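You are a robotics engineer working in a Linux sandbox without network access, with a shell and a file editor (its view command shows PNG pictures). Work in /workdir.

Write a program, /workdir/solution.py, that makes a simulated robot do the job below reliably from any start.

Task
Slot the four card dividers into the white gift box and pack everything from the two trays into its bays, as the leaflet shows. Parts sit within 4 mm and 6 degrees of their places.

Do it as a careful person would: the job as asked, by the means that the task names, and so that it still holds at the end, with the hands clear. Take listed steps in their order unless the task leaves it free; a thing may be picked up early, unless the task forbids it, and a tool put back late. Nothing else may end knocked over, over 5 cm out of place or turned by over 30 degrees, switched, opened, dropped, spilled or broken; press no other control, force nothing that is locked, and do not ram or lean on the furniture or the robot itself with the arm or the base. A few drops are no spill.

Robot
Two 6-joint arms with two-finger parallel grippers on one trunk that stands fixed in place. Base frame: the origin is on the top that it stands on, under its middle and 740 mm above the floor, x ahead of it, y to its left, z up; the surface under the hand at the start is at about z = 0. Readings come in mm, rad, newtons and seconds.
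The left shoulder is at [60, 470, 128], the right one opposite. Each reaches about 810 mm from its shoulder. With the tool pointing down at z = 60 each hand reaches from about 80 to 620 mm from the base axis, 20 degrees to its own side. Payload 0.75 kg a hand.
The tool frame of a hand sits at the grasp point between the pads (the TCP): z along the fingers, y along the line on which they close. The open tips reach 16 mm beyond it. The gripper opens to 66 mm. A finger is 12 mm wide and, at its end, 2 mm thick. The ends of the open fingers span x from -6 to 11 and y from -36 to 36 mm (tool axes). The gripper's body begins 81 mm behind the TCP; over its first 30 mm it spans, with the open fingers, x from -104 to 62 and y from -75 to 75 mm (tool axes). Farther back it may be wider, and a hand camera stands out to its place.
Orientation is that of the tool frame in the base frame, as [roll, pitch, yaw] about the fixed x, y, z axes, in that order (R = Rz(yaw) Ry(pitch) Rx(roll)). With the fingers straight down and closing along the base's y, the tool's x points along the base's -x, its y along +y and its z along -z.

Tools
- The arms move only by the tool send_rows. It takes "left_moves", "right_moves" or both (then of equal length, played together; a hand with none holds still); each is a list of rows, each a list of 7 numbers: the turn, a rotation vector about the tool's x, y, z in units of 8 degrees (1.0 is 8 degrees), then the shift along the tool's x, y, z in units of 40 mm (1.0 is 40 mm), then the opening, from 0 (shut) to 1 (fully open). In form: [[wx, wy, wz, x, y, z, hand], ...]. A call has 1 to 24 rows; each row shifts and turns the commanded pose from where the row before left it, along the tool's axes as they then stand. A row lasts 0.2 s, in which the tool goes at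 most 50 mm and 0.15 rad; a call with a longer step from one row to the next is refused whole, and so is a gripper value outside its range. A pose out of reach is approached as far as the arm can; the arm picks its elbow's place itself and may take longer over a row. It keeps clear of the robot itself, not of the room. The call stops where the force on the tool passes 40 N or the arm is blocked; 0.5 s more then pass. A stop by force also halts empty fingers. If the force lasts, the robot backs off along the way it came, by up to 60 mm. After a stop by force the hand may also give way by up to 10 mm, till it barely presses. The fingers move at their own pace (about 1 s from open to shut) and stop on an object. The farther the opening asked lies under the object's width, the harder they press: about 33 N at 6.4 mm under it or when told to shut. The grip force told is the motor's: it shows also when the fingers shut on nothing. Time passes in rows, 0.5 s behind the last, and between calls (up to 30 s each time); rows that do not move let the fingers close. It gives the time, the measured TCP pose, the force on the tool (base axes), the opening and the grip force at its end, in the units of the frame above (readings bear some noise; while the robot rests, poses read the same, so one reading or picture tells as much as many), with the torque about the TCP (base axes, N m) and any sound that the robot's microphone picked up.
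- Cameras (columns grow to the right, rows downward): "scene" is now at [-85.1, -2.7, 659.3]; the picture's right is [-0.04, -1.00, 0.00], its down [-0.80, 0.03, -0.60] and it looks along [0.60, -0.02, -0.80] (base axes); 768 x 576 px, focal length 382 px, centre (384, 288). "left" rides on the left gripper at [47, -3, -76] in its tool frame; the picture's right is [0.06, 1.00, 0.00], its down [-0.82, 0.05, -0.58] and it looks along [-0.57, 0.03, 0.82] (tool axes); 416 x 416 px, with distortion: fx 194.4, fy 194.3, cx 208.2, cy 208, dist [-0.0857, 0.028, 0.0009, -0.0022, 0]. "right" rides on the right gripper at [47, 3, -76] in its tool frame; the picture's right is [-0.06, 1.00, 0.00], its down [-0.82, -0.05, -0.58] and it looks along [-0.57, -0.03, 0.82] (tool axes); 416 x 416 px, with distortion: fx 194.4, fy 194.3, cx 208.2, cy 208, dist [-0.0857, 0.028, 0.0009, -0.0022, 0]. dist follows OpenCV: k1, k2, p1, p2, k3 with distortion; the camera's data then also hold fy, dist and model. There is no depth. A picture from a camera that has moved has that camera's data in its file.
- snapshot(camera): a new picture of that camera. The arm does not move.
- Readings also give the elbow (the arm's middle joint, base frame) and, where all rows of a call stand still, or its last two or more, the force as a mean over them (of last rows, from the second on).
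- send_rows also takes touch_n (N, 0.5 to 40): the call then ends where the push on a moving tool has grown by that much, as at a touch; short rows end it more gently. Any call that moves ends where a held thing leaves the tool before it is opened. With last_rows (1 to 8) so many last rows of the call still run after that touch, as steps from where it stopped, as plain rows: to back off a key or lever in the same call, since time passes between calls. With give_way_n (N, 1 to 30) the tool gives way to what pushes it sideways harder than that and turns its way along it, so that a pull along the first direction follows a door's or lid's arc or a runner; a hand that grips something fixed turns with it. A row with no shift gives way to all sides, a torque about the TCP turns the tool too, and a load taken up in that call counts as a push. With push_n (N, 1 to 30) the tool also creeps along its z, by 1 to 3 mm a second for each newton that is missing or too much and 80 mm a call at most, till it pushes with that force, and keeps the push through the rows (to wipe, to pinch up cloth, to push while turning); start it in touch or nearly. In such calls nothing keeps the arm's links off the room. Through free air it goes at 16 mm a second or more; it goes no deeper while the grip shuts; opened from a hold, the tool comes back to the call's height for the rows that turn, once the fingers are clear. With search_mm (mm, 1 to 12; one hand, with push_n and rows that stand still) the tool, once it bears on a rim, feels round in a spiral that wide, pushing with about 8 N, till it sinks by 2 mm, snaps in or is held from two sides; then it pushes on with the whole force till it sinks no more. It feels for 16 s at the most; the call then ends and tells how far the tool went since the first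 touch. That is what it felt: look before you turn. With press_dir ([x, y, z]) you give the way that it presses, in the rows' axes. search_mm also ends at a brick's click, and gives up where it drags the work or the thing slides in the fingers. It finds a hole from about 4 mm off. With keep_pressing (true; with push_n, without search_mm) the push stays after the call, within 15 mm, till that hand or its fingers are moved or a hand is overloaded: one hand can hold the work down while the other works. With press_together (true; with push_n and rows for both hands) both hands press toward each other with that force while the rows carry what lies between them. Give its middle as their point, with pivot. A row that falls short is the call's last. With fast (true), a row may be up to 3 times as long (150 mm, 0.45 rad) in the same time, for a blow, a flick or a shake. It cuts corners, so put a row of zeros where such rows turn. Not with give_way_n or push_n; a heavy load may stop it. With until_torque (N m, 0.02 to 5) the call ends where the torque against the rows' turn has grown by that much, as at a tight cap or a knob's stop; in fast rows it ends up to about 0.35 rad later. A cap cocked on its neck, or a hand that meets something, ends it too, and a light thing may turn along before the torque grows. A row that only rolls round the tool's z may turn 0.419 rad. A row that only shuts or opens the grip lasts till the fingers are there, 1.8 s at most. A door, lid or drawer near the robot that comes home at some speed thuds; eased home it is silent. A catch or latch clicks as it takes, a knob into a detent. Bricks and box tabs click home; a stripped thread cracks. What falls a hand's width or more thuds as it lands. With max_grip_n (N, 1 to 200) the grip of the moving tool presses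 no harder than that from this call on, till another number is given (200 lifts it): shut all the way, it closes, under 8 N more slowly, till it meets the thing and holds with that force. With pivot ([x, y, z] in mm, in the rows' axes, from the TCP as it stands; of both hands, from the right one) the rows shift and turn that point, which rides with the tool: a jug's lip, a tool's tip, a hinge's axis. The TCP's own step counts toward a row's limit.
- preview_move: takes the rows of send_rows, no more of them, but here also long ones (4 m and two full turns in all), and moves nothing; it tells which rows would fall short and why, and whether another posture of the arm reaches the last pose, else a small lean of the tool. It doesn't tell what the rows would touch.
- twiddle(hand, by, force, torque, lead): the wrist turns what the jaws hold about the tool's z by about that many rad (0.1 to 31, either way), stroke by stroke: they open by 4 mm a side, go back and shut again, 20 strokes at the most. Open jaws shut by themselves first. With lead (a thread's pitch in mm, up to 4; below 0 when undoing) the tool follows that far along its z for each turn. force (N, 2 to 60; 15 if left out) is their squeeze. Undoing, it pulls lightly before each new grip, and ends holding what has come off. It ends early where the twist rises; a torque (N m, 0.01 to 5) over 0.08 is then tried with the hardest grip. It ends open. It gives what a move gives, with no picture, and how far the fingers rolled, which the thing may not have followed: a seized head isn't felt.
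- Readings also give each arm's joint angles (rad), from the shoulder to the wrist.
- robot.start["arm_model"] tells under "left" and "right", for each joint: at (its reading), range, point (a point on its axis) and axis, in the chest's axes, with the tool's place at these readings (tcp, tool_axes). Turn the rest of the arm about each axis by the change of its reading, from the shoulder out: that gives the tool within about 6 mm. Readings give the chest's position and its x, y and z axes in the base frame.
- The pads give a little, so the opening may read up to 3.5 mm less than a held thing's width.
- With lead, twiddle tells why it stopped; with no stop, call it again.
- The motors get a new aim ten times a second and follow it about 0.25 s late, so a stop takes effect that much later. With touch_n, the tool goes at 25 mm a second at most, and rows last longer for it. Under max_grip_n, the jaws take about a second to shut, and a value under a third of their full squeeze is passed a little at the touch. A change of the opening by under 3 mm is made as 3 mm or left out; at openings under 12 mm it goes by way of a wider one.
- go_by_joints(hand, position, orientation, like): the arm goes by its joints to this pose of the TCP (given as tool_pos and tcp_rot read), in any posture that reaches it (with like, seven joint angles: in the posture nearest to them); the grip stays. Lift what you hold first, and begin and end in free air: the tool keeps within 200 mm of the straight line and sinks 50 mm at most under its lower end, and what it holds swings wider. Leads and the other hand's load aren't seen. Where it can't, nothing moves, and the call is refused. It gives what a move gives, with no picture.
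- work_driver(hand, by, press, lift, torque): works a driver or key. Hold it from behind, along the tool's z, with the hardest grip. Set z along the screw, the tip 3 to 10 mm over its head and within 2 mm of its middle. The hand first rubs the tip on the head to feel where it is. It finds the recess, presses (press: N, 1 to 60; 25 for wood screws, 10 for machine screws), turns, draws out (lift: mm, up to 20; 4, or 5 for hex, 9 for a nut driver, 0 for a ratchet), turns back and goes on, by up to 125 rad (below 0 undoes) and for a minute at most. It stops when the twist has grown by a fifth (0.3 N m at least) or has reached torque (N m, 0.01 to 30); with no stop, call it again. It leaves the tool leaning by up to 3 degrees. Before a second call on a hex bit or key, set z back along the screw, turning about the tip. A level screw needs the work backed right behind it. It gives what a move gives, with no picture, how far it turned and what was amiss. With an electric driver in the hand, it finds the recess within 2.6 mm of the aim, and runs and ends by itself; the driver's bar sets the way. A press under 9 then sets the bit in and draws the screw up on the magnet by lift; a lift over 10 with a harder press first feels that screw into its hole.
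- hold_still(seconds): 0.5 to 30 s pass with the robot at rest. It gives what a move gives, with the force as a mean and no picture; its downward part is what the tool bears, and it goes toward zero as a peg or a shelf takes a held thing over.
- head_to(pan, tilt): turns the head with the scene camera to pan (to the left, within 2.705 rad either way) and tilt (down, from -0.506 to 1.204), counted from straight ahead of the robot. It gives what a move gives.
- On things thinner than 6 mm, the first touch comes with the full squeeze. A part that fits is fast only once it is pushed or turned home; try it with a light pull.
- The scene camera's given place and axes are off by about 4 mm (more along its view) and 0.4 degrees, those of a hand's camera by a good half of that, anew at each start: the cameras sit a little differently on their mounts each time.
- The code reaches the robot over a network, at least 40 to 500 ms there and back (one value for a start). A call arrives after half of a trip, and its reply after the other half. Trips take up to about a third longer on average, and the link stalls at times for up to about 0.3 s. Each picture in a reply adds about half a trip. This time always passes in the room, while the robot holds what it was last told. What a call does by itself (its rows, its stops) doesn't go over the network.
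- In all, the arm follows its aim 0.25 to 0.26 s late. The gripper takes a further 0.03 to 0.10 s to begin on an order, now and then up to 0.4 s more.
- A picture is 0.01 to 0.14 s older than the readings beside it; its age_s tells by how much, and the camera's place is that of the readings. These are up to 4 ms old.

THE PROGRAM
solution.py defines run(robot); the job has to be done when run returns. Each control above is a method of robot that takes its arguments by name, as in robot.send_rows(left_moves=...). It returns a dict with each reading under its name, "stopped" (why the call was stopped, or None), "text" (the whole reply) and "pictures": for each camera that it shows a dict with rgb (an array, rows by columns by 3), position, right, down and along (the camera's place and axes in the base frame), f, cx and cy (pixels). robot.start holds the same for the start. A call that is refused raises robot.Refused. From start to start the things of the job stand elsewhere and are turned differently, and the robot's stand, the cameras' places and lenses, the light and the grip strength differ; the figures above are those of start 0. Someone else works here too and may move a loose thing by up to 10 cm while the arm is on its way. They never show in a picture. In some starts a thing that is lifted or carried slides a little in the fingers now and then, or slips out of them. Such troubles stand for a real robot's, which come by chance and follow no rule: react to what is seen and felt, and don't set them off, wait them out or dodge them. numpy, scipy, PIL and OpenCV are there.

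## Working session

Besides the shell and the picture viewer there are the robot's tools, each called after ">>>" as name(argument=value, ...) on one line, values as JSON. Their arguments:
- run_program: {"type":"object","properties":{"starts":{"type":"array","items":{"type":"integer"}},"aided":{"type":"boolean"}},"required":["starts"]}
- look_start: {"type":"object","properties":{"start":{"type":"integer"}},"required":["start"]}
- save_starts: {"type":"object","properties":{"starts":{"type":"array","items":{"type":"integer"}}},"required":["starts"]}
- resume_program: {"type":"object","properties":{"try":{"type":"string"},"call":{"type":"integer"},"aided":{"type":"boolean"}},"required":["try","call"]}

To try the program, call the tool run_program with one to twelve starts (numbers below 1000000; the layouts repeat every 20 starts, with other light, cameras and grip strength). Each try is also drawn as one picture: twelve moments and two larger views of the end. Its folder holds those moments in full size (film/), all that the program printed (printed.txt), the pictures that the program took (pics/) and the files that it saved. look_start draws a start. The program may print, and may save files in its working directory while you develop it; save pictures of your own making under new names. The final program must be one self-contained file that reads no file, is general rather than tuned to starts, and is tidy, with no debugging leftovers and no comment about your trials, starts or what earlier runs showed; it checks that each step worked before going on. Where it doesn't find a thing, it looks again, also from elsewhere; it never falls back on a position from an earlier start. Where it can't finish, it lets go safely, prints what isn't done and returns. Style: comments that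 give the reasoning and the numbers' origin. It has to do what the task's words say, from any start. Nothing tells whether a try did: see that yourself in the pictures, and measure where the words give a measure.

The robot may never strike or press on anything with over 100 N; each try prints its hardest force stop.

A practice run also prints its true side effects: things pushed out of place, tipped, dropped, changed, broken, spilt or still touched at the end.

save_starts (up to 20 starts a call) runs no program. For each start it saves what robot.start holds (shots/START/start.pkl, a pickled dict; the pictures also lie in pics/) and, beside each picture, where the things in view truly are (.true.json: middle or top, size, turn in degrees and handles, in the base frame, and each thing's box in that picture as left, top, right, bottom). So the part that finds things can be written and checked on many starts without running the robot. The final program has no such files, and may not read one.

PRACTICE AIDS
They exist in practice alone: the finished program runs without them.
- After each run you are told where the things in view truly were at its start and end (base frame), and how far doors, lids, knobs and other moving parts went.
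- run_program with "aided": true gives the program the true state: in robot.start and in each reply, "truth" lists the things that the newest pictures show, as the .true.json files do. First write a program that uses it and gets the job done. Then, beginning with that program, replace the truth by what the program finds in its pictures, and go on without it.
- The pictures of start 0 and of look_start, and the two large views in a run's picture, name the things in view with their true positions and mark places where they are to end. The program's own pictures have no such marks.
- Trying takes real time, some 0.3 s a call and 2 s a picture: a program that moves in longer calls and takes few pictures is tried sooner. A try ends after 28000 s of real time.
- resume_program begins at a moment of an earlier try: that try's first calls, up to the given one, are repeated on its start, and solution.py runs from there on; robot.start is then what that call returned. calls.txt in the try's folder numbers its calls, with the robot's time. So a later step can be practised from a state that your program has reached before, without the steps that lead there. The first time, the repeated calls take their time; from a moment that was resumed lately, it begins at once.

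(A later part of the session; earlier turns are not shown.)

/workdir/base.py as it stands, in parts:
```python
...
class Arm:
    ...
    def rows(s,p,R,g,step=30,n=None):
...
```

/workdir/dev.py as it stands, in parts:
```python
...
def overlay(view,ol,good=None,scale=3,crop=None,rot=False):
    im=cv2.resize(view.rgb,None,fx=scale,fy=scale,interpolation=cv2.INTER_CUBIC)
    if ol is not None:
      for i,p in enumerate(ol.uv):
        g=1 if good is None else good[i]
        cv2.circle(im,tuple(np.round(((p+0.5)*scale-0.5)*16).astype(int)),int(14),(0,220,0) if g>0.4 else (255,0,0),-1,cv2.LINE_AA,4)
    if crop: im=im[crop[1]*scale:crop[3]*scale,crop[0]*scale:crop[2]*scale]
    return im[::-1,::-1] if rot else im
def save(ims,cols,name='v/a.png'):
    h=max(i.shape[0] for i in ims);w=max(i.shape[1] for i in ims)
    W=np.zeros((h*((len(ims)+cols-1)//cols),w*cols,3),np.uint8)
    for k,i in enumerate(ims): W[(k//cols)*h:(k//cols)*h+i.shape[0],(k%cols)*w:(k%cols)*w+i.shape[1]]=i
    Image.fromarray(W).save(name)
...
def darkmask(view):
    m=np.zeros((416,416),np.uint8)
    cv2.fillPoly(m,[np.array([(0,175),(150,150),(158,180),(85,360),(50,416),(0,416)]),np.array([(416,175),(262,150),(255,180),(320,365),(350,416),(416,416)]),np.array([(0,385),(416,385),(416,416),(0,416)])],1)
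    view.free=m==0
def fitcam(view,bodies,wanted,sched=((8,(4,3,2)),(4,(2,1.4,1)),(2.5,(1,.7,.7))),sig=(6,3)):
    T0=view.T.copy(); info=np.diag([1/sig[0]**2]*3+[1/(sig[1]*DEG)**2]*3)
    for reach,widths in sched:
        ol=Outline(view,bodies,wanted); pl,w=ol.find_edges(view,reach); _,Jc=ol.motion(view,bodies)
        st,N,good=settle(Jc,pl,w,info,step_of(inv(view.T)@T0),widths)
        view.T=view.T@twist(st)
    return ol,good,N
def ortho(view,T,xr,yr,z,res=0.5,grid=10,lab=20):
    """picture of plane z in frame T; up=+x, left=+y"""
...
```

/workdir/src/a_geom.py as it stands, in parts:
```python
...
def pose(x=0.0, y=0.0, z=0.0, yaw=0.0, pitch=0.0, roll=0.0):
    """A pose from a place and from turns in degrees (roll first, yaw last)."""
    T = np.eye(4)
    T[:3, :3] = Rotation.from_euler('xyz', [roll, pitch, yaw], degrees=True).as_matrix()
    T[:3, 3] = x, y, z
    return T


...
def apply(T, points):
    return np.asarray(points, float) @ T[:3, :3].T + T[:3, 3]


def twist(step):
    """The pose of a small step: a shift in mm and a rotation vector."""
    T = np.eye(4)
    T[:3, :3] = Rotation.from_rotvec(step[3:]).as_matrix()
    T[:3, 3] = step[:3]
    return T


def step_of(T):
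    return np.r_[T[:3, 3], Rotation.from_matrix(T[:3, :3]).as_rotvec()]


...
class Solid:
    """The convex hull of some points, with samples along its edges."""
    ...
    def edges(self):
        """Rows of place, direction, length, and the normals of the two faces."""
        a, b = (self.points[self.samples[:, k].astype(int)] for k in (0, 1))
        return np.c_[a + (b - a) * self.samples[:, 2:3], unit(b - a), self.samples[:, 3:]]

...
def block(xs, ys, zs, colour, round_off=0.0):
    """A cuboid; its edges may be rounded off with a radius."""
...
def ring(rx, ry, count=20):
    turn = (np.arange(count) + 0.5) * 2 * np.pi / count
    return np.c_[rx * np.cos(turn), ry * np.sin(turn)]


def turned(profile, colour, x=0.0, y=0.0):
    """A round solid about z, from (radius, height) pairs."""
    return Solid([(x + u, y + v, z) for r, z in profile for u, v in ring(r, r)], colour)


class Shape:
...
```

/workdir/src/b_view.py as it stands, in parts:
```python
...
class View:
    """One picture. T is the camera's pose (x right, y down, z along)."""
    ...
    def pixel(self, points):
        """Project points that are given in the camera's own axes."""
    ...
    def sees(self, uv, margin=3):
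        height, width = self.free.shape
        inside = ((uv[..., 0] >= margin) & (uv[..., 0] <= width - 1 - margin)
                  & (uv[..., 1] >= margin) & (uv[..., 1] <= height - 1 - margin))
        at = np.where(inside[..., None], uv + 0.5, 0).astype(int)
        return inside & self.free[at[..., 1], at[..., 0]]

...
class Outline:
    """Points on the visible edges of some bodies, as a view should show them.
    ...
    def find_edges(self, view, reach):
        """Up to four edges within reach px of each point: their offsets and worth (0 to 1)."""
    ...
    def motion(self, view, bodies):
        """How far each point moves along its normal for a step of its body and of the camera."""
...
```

View /workdir/v/a.png

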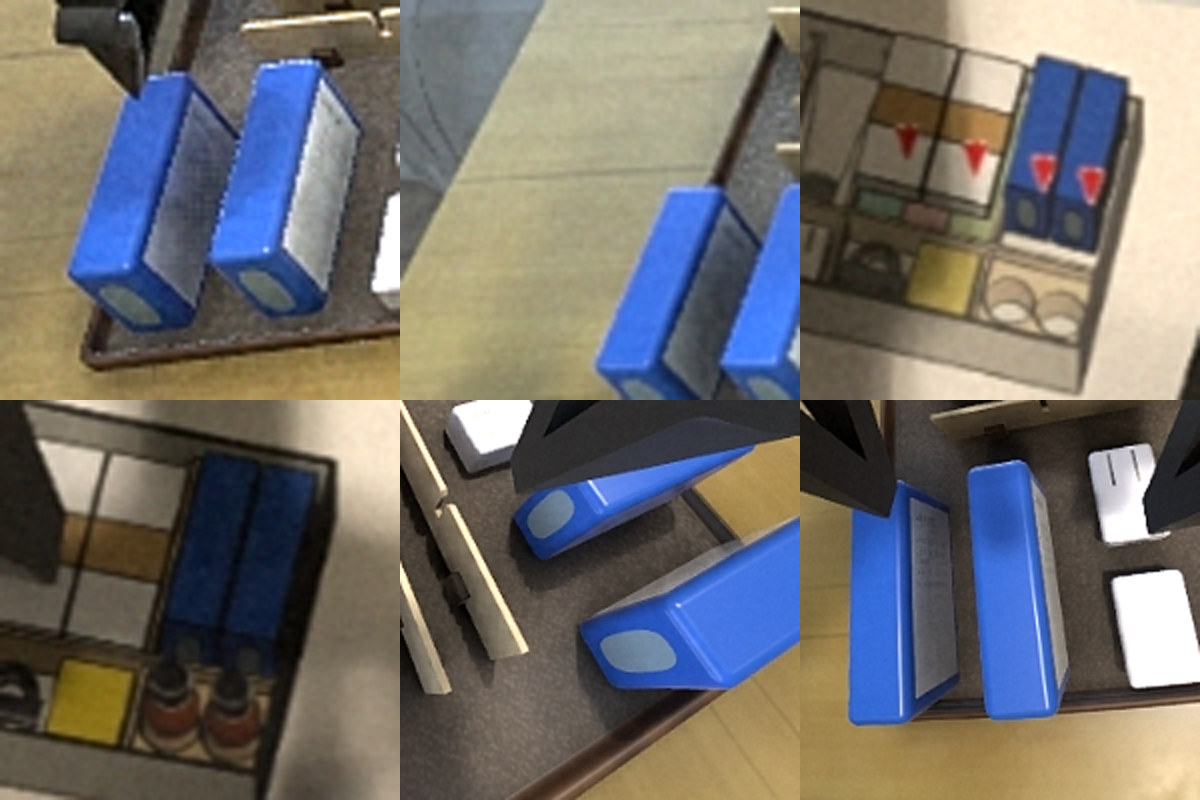

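```bash
cd /workdir; cat > shapes_dev.py <<'E'
from dev import *
PAR=dict(bx=95,by=129.5,bh=62,wall=2,bfloor=2,y1=82,y2=35,y3=-56,xl=-28.5,gap=2.5,ribw=2.5,ribd=4,ribh=38,
 sl=91.5,st=1.5,sh=36,sn=-28.5,snw=2.5,snc=2,ll=126,l1=82,l2=35,l3=-56,
 tlx=138,tly=138,trx=138,try_=138,tw=5,th=12,
 capr=13,capl=20,tuber=14,crimp=19.5,crimpt=1.,tubel=56,
 chx=24,chy=16.5,chz=24,chr=3, inx=27,iny=33,inz=30,hr=15.5,hy=16.5,
 tex=27,tey=19,tez=30, cax=56,cay=13.5,caz=18, tox=54,toy=20,toz=14,tor=4,band=15,
 bax=50,bay=14,baz=64,bar=3, bor=14.5,bos=56,bon=64,bocr=10,boh=84,
 cbx=27,cby=19,cbt=7,cbz=14,stw=5,stz=18,sty=19,hold=70,holdl=90)
WHITE=(225,225,225);CARD=(190,155,110);BLACK=(25,25,25)
def box(p):
    X,Y,H,w=p['bx'],p['by'],p['bh'],p['wall']
    S=[block((-X+.2,X-.2),(-Y+.2,Y-.2),(0,p['bfloor']),(215,215,215))]
    for s in (-1,1):
        S+=[block(sorted((s*X,s*(X-w))),(-Y,Y),(0,H),WHITE),block((-X,X),sorted((s*Y,s*(Y-w))),(0,H),WHITE)]
        for k in (-1,1):
            for y in (p['y1'],p['y2'],p['y3']):
                S.append(block(sorted((s*(X-w),s*(X-w-p['ribd']))),sorted((y+k*p['gap'],y+k*(p['gap']+p['ribw']))),(2,p['ribh']),WHITE))
            x=p['xl'];S.append(block(sorted((x+k*p['gap'],x+k*(p['gap']+p['ribw']))),sorted((s*(Y-w),s*(Y-w-p['ribd']))),(2,p['ribh']),WHITE))
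    return S
def short(p):
    L,t,h,n,w,c=[p[k] for k in('sl','st','sh','sn','snw','snc')]
    S=[block((-L,L),(-t,t),(0,h/2),CARD)]
    for s in (-1,1):
        S.append(Solid([(x,y,z) for y in(-t,t) for x,z in((s*L,1),(s*L,h),(n+s*w,1),(n+s*w,h-3),(n+s*(w+c),h))],CARD))
    return S
def long_(p):
    L,t,h,w=p['ll'],p['st'],p['sh'],p['snw']
    e=[L,p['l1']+w,p['l1']-w,p['l2']+w,p['l2']-w,p['l3']+w,p['l3']-w,-L]
    return [block((-t,t),(-L,L),(h/2,h),CARD)]+[block((-t,t),(e[i+1],e[i]),(0,h-1),CARD) for i in(0,2,4,6)]
def tray(X,Y,p):
    w,h=p['tw'],p['th'];R=(85,50,35)
    S=[block((-X+1,X-1),(-Y+1,Y-1),(0,4),(75,66,60))]
    for s in(-1,1): S+=[block(sorted((s*X,s*(X-w))),(-Y+3,Y-3),(0,h),R,2),block((-X+3,X-3),sorted((s*Y,s*(Y-w))),(0,h),R,2)]
    return S
def tube(p):
    L=p['tubel'];x1=-L+p['capl']
    cap=Solid([(x,u,14+v) for x in(-L,x1) for u,v in ring(p['capr'],p['capr'])],BLACK)
    body=Solid([(x1+2,u,14+v) for u,v in ring(p['tuber'],p['tuber'])]+[(L,u*p['crimp'],14+v*p['crimpt']) for u in(-1,1) for v in(-1,1)],WHITE)
    return [cap,body]
def sym(p,n,c,r=0): return block((-p[n+'x'],p[n+'x']),(-p[n+'y'],p[n+'y']),(0,p[n+'z']),c,r)
def insert(p): return [sym(p,'in',(205,165,110))]+[turned([(p['hr'],p['inz']-1),(p['hr'],p['inz']+.1)],(110,85,55),0,s*p['hy']) for s in(-1,1)]
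def towel(p): return [sym(p,'to',WHITE,p['tor']),Solid([(x,y*1.01,z*1.01) for x in(-p['band'],p['band']) for _,y,z in sym(p,'to',WHITE,p['tor']).points],(200,150,90))]
def battery(p): return [sym(p,'ba',(45,85,190),p['bar'])]
def bottle(p): return [turned([(p['bor'],0),(p['bor'],p['bos']),(p['bocr'],p['bon'])],(130,75,40)),turned([(p['bocr'],p['bon']),(p['bocr'],p['boh'])],BLACK)]
def cable(p):
    S=[];n=12;t=p['cbt']
    sec=[(0,.25),(0,.75),(.3,1),(.7,1),(1,.75),(1,.25),(.7,0),(.3,0)]
    for i in range(n):
        S.append(Solid([((p['cbx']-t*a)*np.cos(u),(p['cby']-t*a)*np.sin(u),1+(p['cbz']-1)*b) for u in(i*2*np.pi/n,(i+1)*2*np.pi/n) for a,b in sec],(205,205,200)))
    S.append(Solid([(x,u,p['stz']/2+v) for x in(-p['stw'],p['stw']) for u,v in ring(p['sty'],p['stz']/2,12)],BLACK))
    return S
MAKE=dict(box=box,short=short,long=long_,trayL=lambda p:tray(p['tlx'],p['tly'],p),trayR=lambda p:tray(p['trx'],p['try_'],p),tube=tube,
 charger=lambda p:[sym(p,'ch',WHITE,p['chr'])],insert=insert,tea=lambda p:[sym(p,'te',(200,175,25))],
 teal=lambda p:[sym(p,'ca',(60,170,150))],pink=lambda p:[sym(p,'ca',(215,135,150))],green=lambda p:[sym(p,'ca',(125,165,60))],
 towel=towel,battery=battery,bottle=bottle,cable=cable)
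def truth_world(s,things=None):
    W=[]
    for t in things or json.load(open(f'shots/{s%20}/pics/000_scene.true.json'))['things']:
        k={'white gift box':'box','short divider':'short','long divider':'long','bottle insert':'insert','gift bottle':'bottle','spare battery':'battery','travel charger':'charger','cream gift tube':'tube','coiled cable':'cable','tea carton':'tea'}[t['name']]
        yaw=t['yaw']+90
        if k=='short': yaw=t['yaw']
        if k in('cable','tea'): yaw=t['yaw']+90
        T=pose(*t['centre'][:2],t['foot_top_z'][0],yaw);W.append([k,T])
        if k=='long': W.append(['trayL',T@pose(-112,0,-4)])
        if k=='tea':
            B=T@pose(yaw=-90)
            W+=[['trayR',B@pose(24,83,-4)],['teal',B@pose(103,65)],['pink',B@pose(103,15)],['green',B@pose(103,-35)],['towel',B@pose(-38,178)],['towel',B@pose(-38,108)]]
    return W
def coarse(view,bodies,wanted,px=24,rolls=np.arange(-5,5.1,1.25)):
    """search camera turn"""
    ol=Outline(view,bodies,wanted,spacing=7)
    P=apply(inv(view.T),np.array([apply(bodies[b][1],l) for b,l in zip(ol.body,ol.local)]))
    L=cv2.GaussianBlur(view.log,(0,0),1.5)
    gx,gy=cv2.Sobel(L,cv2.CV_32F,1,0)/8,cv2.Sobel(L,cv2.CV_32F,0,1)/8
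    G=np.concatenate([gx,gy],2)*view.free[...,None]
    w=np.c_[ol.change*ol.normal[:,:1],ol.change*ol.normal[:,1:]]
    g=np.arange(-px,px+1,2.5)/view.f[0]
    rv=np.array([(a,b,c*DEG) for a in g for b in g for c in rolls])
    R=Rotation.from_rotvec(rv).as_matrix()
    uv=view.pixel(np.einsum('nj,kji->kni',P,R)); ok=view.sees(uv,1)
    at=np.where(ok[...,None],uv+.5,0).astype(int)
    sc=(np.clip((G[at[...,1],at[...,0]]*w).sum(2)/0.04,-.3,1)*ok).sum(1)
    k=sc.argmax(); view.T=view.T@twist(np.r_[0,0,0,rv[k]]); return sc[k]/len(P)
E
cat > t6.py <<'E'
from shapes_dev import *
s=int(sys.argv[1])
P=[p for p in pickle.load(open(f'runs/008_start{s}/pics.pkl','rb')) if p['tag']=='snap']
SH={k:Shape(f(PAR)) for k,f in MAKE.items()}
W=truth_world(s);bodies=[(SH[k],T) for k,T in W]
out=[];ims=[]
for i,p in enumerate(P):
    t0=time.time()
    v=View(p['pic']);darkmask(v);T0=v.T.copy()
    sc=coarse(v,bodies,range(len(W)))
    ol,good,N=fitcam(v,bodies,range(len(W)),((10,(5,4,3)),(6,(3,2,1.5)),(4,(2,1.4,1)),(2.5,(1,.7,.7))))
    d=step_of(v.T@inv(T0));d[:3]=v.T[:3,3]-T0[:3,3]
    print(i,p['side'][0],'%.2f'%sc,len(good),'%.2f'%good.mean(),d[:3],d[3:]/DEG,'%.1f'%(time.time()-t0))
    out.append(v.T)
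    if i in(5,13,26,35): ims.append(overlay(v,ol,good,2,rot=True))
pickle.dump(out,open(f'cams{s}.pkl','wb'));save(ims,2)
E
rm v/a.png; python t6.py 7
```

```text
0 l 0.50 1385 0.70 [8.7  1.71 3.55] [ 4.07  0.92 -4.29] 1.3
1 l 0.46 915 0.63 [2.25 3.69 2.14] [ 3.94  1.63 -4.24] 0.5
2 l 0.50 1328 0.65 [5.59 7.43 4.1 ] [ 2.88  0.59 -4.36] 0.7
3 l 0.59 648 0.69 [9.05 4.74 2.77] [ 2.26  2.1  -4.65] 0.8
4 l 0.53 1276 0.66 [7.58 4.33 2.13] [ 3.56  1.53 -4.57] 0.7
5 l 0.39 1342 0.59 [5.98 5.66 1.27] [ 4.1   0.46 -4.66] 0.7
6 l 0.60 1286 0.75 [8.99 5.71 4.18] [ 2.32  1.07 -4.49] 0.6
7 l 0.40 720 0.68 [8.87 7.86 4.22] [ 3.09  0.83 -4.44] 0.5
8 l 0.61 1504 0.68 [12.24 -2.29  7.02] [ 3.29  0.95 -3.84] 0.6
9 l 0.66 1928 0.68 [ 8.66 -4.61  1.36] [ 2.65  1.   -4.89] 1.1
10 l 0.75 1607 0.74 [ 7.8  -2.28  1.72] [ 2.34  0.94 -3.72] 0.9
11 l 0.49 1466 0.67 [ 9.34 -4.45  3.48] [ 3.15  1.49 -5.39] 0.6
12 l 0.67 1820 0.67 [10.33 -5.28  1.88] [ 2.61  1.35 -4.06] 1.0
13 l 0.59 1811 0.64 [11.86 -0.55  3.69] [ 2.62  0.75 -4.88] 0.9
14 l 0.58 2012 0.69 [11.97 -1.61  3.94] [ 3.25  0.47 -4.76] 2.0
15 l 0.69 1926 0.69 [10.04 -1.79  2.99] [ 2.73  0.65 -4.41] 1.0
16 l 0.47 1282 0.59 [ 5.15 -4.52  8.44] [ 3.34 -1.26 -3.41] 0.7
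17 l 0.50 1194 0.52 [ 8.93 -1.39  3.84] [ 2.59 -0.94 -4.76] 0.7
18 l 0.59 755 0.52 [ 6.19 -0.55  5.89] [ 2.88 -2.19 -3.83] 0.6
19 l 0.51 867 0.63 [ 8.4  -0.33  5.49] [ 2.79 -1.24 -4.35] 0.9
20 l 0.54 1623 0.54 [10.44 -1.81  4.59] [ 2.27  0.06 -4.1 ] 1.2
21 l 0.52 627 0.48 [2.42 6.05 1.87] [ 1.75 -1.1  -4.31] 0.5
22 l 0.41 460 0.42 [6.57 1.27 1.38] [ 4.03  0.49 -3.42] 0.4
23 l 0.38 955 0.41 [2.73 2.25 0.95] [ 3.09 -2.77 -3.45] 1.2
24 l 0.34 452 0.30 [-4.55 -2.22  0.53] [ 6.88  4.12 -1.74] 0.2
25 l 0.39 802 0.25 [-1.74 -3.86  0.99] [ 6.92  4.87 -1.92] 0.5
26 r 0.43 796 0.36 [ 0.37  7.86 -6.64] [-5.71 -1.23 -0.1 ] 0.5
27 r 0.58 894 0.40 [-7.23  4.36 -9.19] [-4.16 -5.07 -1.05] 0.4
28 r 0.54 1070 0.33 [2.67 3.03 1.88] [-3.32 -1.59  0.02] 0.7
29 r 0.58 938 0.36 [ 1.75 -3.24 -4.49] [-2.01 -2.15  0.41] 0.4
30 r 0.57 1085 0.45 [ 4.54  5.46 -0.59] [-4.8  -0.54 -0.04] 0.4
31 r 0.55 687 0.32 [ 0.69  1.94 -1.65] [-1.79 -2.27 -1.83] 0.6
32 r 0.59 1072 0.42 [ 2.54  0.94 -2.25] [-3.59 -0.15 -0.52] 0.7
33 r 0.54 955 0.36 [-4.06  7.07 -8.66] [-4.51 -4.82 -1.52] 0.5
34 r 0.62 992 0.45 [5.49 6.03 3.19] [-3.58 -1.38 -0.71] 0.5
35 r 0.43 1104 0.44 [1.91 4.33 2.41] [-3.34 -1.77 -0.18] 1.3
36 r 0.47 1211 0.49 [4.06 4.35 0.77] [-2.63 -1.58 -0.59] 1.1
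37 r 0.46 963 0.43 [-0.33  1.88  0.37] [-3.34 -2.25 -0.33] 0.7
38 r 0.57 1334 0.43 [5.64 4.44 2.94] [-4.21  0.28  0.26] 0.9
39 r 0.55 1324 0.39 [3.2  2.1  2.18] [-3.15 -1.6  -0.19] 0.6
40 r 0.50 1293 0.50 [1.47 5.82 2.1 ] [-3.98 -1.4  -1.2 ] 0.8
41 r 0.50 1086 0.38 [ 1.36  2.31 -1.07] [-2.85 -2.6  -1.18] 0.7
42 r 0.49 1424 0.46 [1.15 4.87 2.6 ] [-3.48 -2.56 -1.59] 0.7
43 r 0.43 961 0.39 [ 2.39  1.1  -1.95] [-2.67 -1.78 -1.05] 0.6
44 r 0.51 747 0.58 [3.18 2.45 1.26] [-3.35 -1.83 -0.45] 0.6
45 r 0.47 894 0.54 [1.61 4.81 0.43] [-3.41 -2.79 -0.91] 0.7
46 r 0.54 751 0.55 [1.94 3.78 0.45] [-3.53 -2.03 -0.59] 0.5
47 r 0.39 555 0.48 [ 3.82 -2.62 -1.19] [-0.71 -2.54 -0.33] 0.4
48 r 0.55 1056 0.43 [ 0.58 -2.82 -4.09] [-1.76 -3.77 -0.53] 0.6
49 r 0.50 427 0.46 [-4.5  -0.54 -3.2 ] [-2.08 -5.    0.37] 0.3
50 r 0.58 807 0.44 [ 6.98 -3.43 -1.4 ] [-1.57 -0.42 -1.72] 0.5
51 r 0.48 499 0.37 [ -4.59   5.77 -10.07] [-4.12 -5.08 -1.37] 0.3
```

View /workdir/v/a.png

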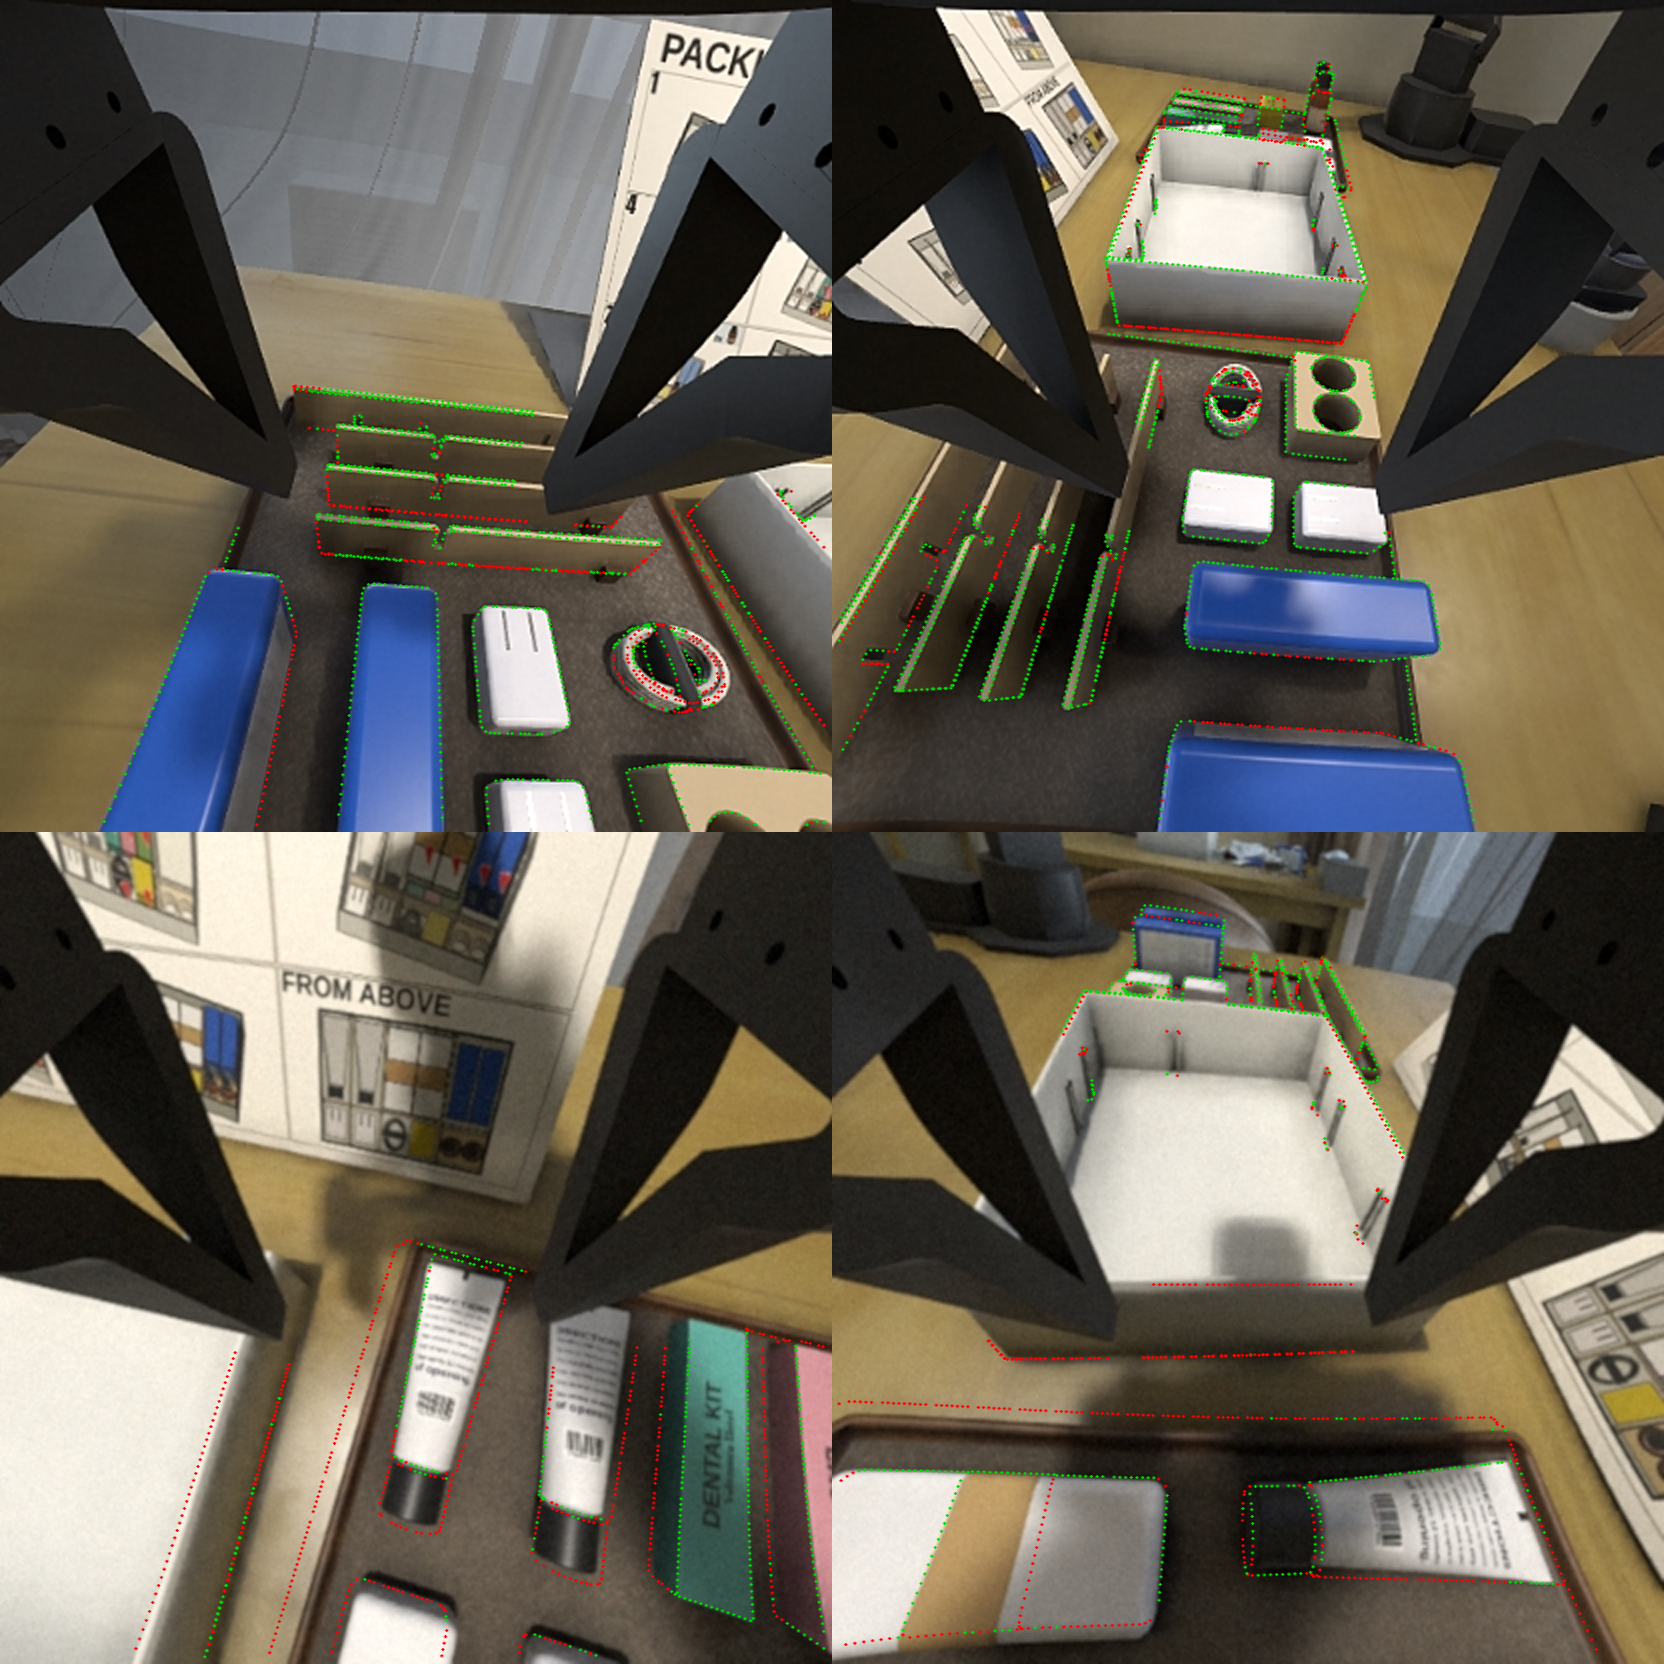

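```bash
cd /workdir; cat > t7.py <<'E'
from shapes_dev import *
P=pickle.load(open(f'runs/008_start7/pics.pkl','rb'))
v=View([p for p in P if p['tag']=='scene'][0]['pic']);print(v.f,v.T)
SH={k:Shape(f(PAR)) for k,f in MAKE.items()}
W=truth_world(7);bodies=[(SH[k],T) for k,T in W]
known=[i for i,(k,T) in enumerate(W) if k not in('trayL','trayR','teal','pink','green','towel')]
ol,good,N=fitcam(v,bodies,known,sig=(4,.4));print(good.mean(),v.T)
B=[T for k,T in W if k=='tea'][0]@pose(yaw=-90,z=-4)
A=[T for k,T in W if k=='long'][0]@pose(z=-4)
save([ortho(v,B,(-130,180),(-80,240),19,0.4),ortho(v,A,(-270,40),(-160,160),10,0.4)],2)
E
rm v/a.png; python t7.py
```

```text
[371.3 371.3] [[ -0.1   -0.75   0.65 -81.5 ]
 [ -1.     0.07  -0.06  -7.8 ]
 [ -0.    -0.66  -0.75 664.8 ]
 [  0.     0.     0.     1.  ]]
0.642868928665683 [[ -0.11  -0.75   0.65 -84.19]
 [ -0.99   0.08  -0.07  -9.84]
 [ -0.    -0.65  -0.76 665.03]
 [  0.     0.     0.     1.  ]]
```

View /workdir/v/a.png

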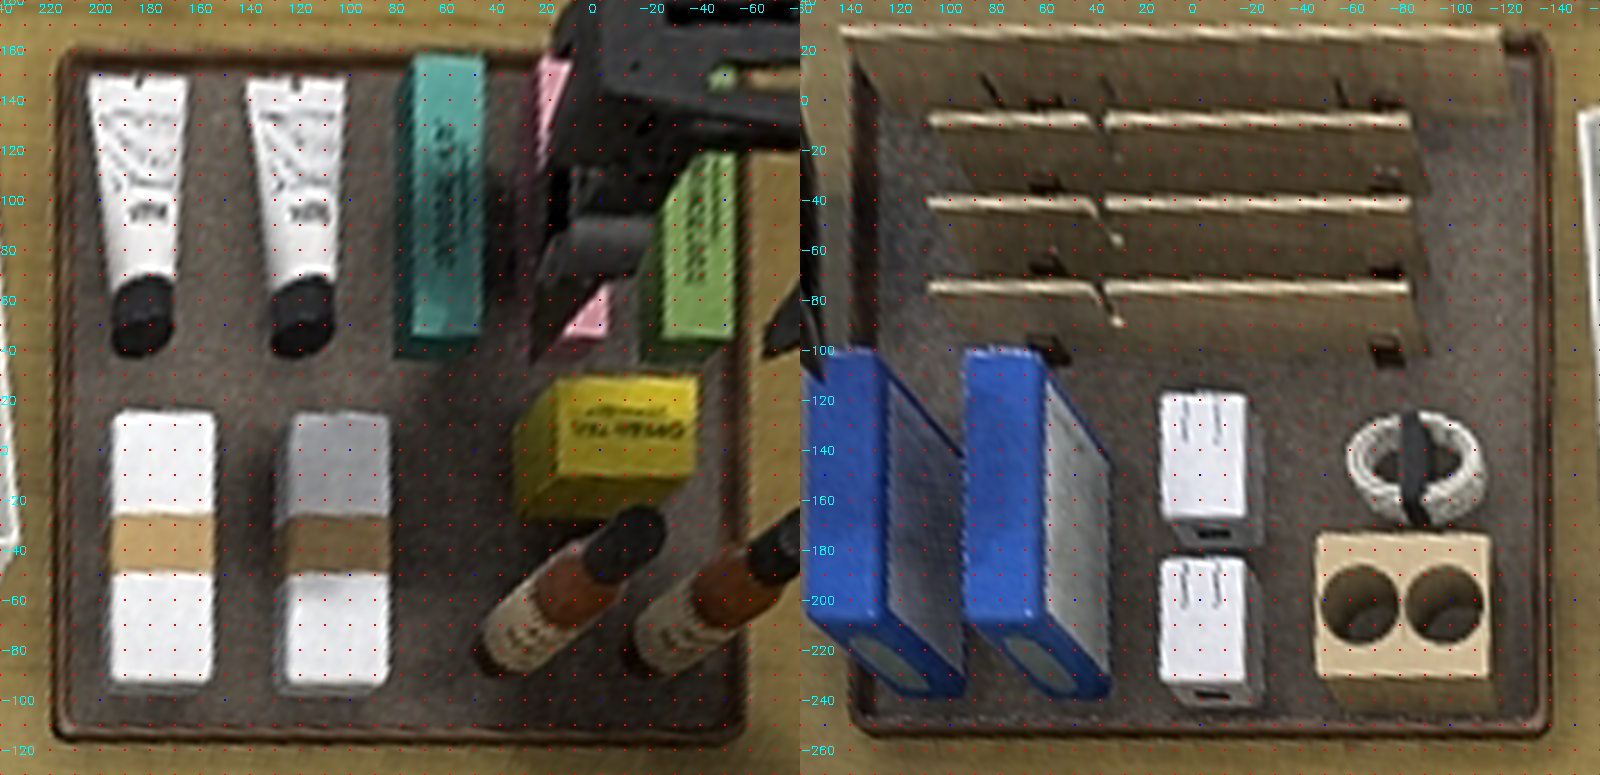

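```bash
cd /workdir; sed -i "s/B@pose(24,83,-4)/B@pose(27,75,-4)/; s/pose(103,65)/pose(99,63)/; s/pose(103,15)/pose(99,13)/; s/pose(103,-35)/pose(99,-37)/; s/pose(-38,178)/pose(-38,175)/; s/pose(-38,108)/pose(-38,105)/; s/band=15/band=11.5/; s/tlx=138,tly=138,trx=138,try_=138/tlx=140,tly=140,trx=140,try_=140/; s/capr=13/capr=12/; s/pose(-112,0,-4)/pose(-114,0,-4)/" shapes_dev.py
cat > bundle.py <<'E'
from shapes_dev import *
import scipy.sparse as sp
def dshape(kind,par,names,SH):
    out={}
    for n in names:
        q=dict(par);q[n]+=0.05
        S=MAKE[kind](q); rows=[]
        for a,b in zip(SH[kind].solids,S):
            keep=a.points;a.points=b.points;rows.append(a.edges()[:,:3]);a.points=keep
        d=(np.vstack(rows)-SH[kind].edges[:,:3])/0.05
        if abs(d).max()>1e-6: out[n]=d
    return out
def bundle(views,W,par,names,sched,camsig=(8,4),lowcut=True,known=lambda k:k not in('trayL','trayR','teal','pink','green','towel'),W0=None):
    W0=W0 or [T.copy() for k,T in W];C0=[v.T.copy() for v in views];p0=dict(par)
    nv,nb=len(views),len(W);n=6*nv+6*nb+len(names)
    for reach,widths in sched:
        SH={k:Shape(MAKE[k](par)) for k in set(k for k,T in W)}
        D={k:dshape(k,par,names,SH) for k in SH}
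        bodies=[(SH[k],T) for k,T in W];A=[];PL=[];WO=[];ols=[]
        for i,v in enumerate(views):
            ol=Outline(v,bodies,range(nb));pl,w=ol.find_edges(v,reach);Jb,Jc=ol.motion(v,bodies)
            if lowcut: w=w*(ol.local[:,2:]>1.0)
            d=np.zeros((len(pl),n),np.float32);d[:,6*i:6*i+6]=Jc
            for b in set(ol.body):
                m=ol.body==b;d[m,6*nv+6*b:6*nv+6*b+6]=Jb[m]
                for nm,dd in D[W[b][0]].items(): d[m,6*nv+6*nb+names.index(nm)]=(dd[ol.index[m]]*Jb[m,:3]).sum(1)
            A.append(sp.csr_matrix(d));PL.append(pl);WO.append(w);ols.append(ol)
        A=sp.vstack(A).tocsr().astype(float);PL=np.vstack(PL);WO=np.vstack(WO)
        sig=[];off=[]
        for v,T in zip(views,C0): sig+=[camsig[0]]*3+[camsig[1]*DEG]*3;off+=list(step_of(inv(v.T)@T))
        for (k,T),T0 in zip(W,W0):
            s=[.3,.3,.02,.02*DEG,.02*DEG,.3*DEG] if known(k) else [8,8,.02,.02*DEG,.02*DEG,2*DEG]
            if k=='tube': s[2]=1;s[4]=2*DEG;s[3]=3*DEG
            if k=='long': s[4]=3*DEG;s[0]=1
            if k=='short': s[3]=.3*DEG
            sig+=s;off+=list(step_of(inv(T)@T0))
        sig+=[3.]*len(names);off+=[p0[k]-par[k] for k in names]
        info=1/np.array(sig)**2;off=np.array(off);step=np.zeros(n)
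        for width in widths:
            miss=PL-(A@step)[:,None];share=WO*np.exp(-.5*(miss/width)**2);share/=share.sum(1,keepdims=True)+.25
            wt=share.sum(1)/(7*max(.4,.5*width)**2);aim=(share*PL).sum(1)/(share.sum(1)+1e-9)
            N=(A.T@sp.diags(wt)@A).toarray()+np.diag(info);step=np.linalg.solve(N,A.T@(wt*aim)+info*off)
        for i,v in enumerate(views): v.T=v.T@twist(step[6*i:6*i+6])
        for b in range(nb): W[b][1]=W[b][1]@twist(step[6*nv+6*b:6*nv+6*b+6])
        for j,k in enumerate(names): par[k]+=step[6*nv+6*nb+j]
        miss=PL-(A@step)[:,None];good=(WO*np.exp(-.5*(miss/.9)**2)).max(1)
        print('reach',reach,'good %.3f'%good.mean(),flush=True)
    sd=np.sqrt(np.diag(np.linalg.inv(N)))
    print(' '.join('%s=%.2f(%.2f)'%(k,par[k],sd[6*nv+6*nb+j]) for j,k in enumerate(names)))
    return ols,np.split(good,np.cumsum([len(o.uv) for o in ols])[:-1]),sd
E
python t6.py 7 > /dev/null
cat > t8.py <<'E'
from bundle import *
s=7
P=[p for p in pickle.load(open(f'runs/008_start{s}/pics.pkl','rb')) if p['tag']=='snap']
C=pickle.load(open(f'cams{s}.pkl','rb'));views=[]
for p,T in zip(P,C):
    v=View(p['pic']);darkmask(v);v.T=T;views.append(v)
W=truth_world(s);W0=[T.copy() for k,T in W];par=dict(PAR)
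names=[k for k in par if k not in('hold','holdl','bfloor','bx','by','bh')]
ols,good,sd=bundle(views,W,par,names,((6,(3,2,1.5)),(4,(2,1.4,1)),(3,(1.4,1,.8)),(2.5,(1,.7,.7))))
for (k,T),T0 in zip(W,W0): d=step_of(inv(T0)@T);print(k,d[:3],d[3:]/DEG)
pickle.dump((par,W,[v.T for v in views]),open('fit7.pkl','wb'))
print(np.array([g.mean() for g in good]))
save([overlay(views[i],ols[i],good[i],2,rot=True) for i in (17,23,26,40)],2)
E
rm v/a.png; time python t8.py
```

```text
reach 6 good 0.597
reach 4 good 0.630
reach 3 good 0.635
reach 2.5 good 0.638
wall=3.05(0.02) y1=81.26(0.16) y2=34.59(0.18) y3=-56.72(0.14) xl=-27.58(0.11) gap=2.50(0.09) ribw=1.61(0.13) ribd=2.21(0.06) ribh=39.39(0.18) sl=91.05(0.09) st=1.70(0.01) sh=36.16(0.11) sn=-27.28(0.11) snw=2.08(0.07) snc=1.53(0.14) ll=125.95(0.13) l1=80.32(0.20) l2=33.41(0.23) l3=-57.92(0.49) tlx=140.65(0.09) tly=139.69(0.08) trx=138.90(0.09) try_=140.74(0.10) tw=6.65(0.05) th=10.43(0.09) capr=11.36(0.05) capl=17.06(0.09) tuber=12.25(0.05) crimp=20.35(0.08) crimpt=0.22(0.18) tubel=55.77(0.09) chx=24.11(0.07) chy=16.56(0.07) chz=25.28(0.20) chr=3.06(0.22) inx=27.25(0.06) iny=33.12(0.09) inz=30.26(0.11) hr=15.33(0.06) hy=16.04(0.08) tex=27.30(0.07) tey=19.34(0.05) tez=29.84(0.17) cax=56.03(0.09) cay=13.88(0.03) caz=16.46(0.13) tox=54.35(0.06) toy=20.61(0.04) toz=18.42(0.12) tor=4.58(0.12) band=11.69(0.03) bax=50.36(0.08) bay=14.30(0.05) baz=64.23(0.17) bar=4.34(0.17) bor=13.20(0.09) bos=56.77(0.75) bon=66.90(0.21) bocr=9.80(0.05) boh=84.02(0.20) cbx=28.14(0.08) cby=18.90(0.05) cbt=5.40(0.08) cbz=17.05(0.12) stw=4.07(0.07) stz=17.33(0.18) sty=25.71(1.01)
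box [ 0.14 -0.05 -0.02] [ 0.07 -0.01  0.07]
short [-0.19  0.09 -0.01] [ 0.26 -0.01 -0.24]
short [ 0.3  -0.11  0.  ] [ 0.11 -0.   -0.22]
short [-0.13 -0.13  0.01] [ 0.11 -0.   -0.23]
long [ 0.24 -0.02 -0.01] [-0.01  2.03 -0.22]
trayL [ 1.42  0.35 -0.  ] [ 0.08 -0.   -0.14]
insert [ 0.03  0.33 -0.  ] [-0.    0.   -0.22]
bottle [-0.13 -0.69 -0.  ] [ 0. -0. -0.]
bottle [-0.43 -0.56  0.  ] [ 0.   -0.   -0.01]
battery [ 0.29 -0.22 -0.01] [ 0.02  0.   -0.21]
charger [-0.11  0.24  0.  ] [ 0.   -0.   -0.09]
tube [ 0.4   0.47 -2.06] [ 1.03  4.22 -0.31]
battery [ 0.31 -0.21  0.  ] [ 0.01 -0.   -0.05]
charger [-0.03  0.27 -0.  ] [-0.   -0.   -0.13]
tube [ 0.1   0.25 -2.28] [ 1.16  3.91 -0.31]
cable [0.43 0.83 0.  ] [-0.    0.01  0.  ]
tea [-0.14 -0.06 -0.  ] [-0.    0.   -0.25]
trayR [-0.02 -0.53  0.02] [ 0.03  0.   -0.48]
teal [ 1.89 -0.94  0.01] [-0.   -0.   -0.47]
pink [ 1.42 -1.04 -0.  ] [-0.    0.   -0.45]
green [ 1.14 -1.04 -0.01] [-0.   -0.   -0.57]
towel [-0.59  0.57  0.01] [ 0.   -0.01 -0.4 ]
towel [-1.12  0.31  0.  ] [ 0.   -0.   -0.46]
[0.55 0.53 0.59 0.72 0.6  0.61 0.7  0.66 0.64 0.61 0.6  0.62 0.62 0.65 0.64 0.59 0.72 0.69 0.72 0.71 0.66 0.77 0.45 0.61 0.34 0.24 0.69 0.72 0.68 0.7  0.67 0.68 0.7
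 0.7  0.74 0.64 0.61 0.57 0.66 0.65 0.65 0.72 0.58 0.69 0.63 0.61 0.6  0.59 0.7  0.76 0.66 0.66]
real	0m59.930s
user	1m1.990s
sys	0m0.518s
```

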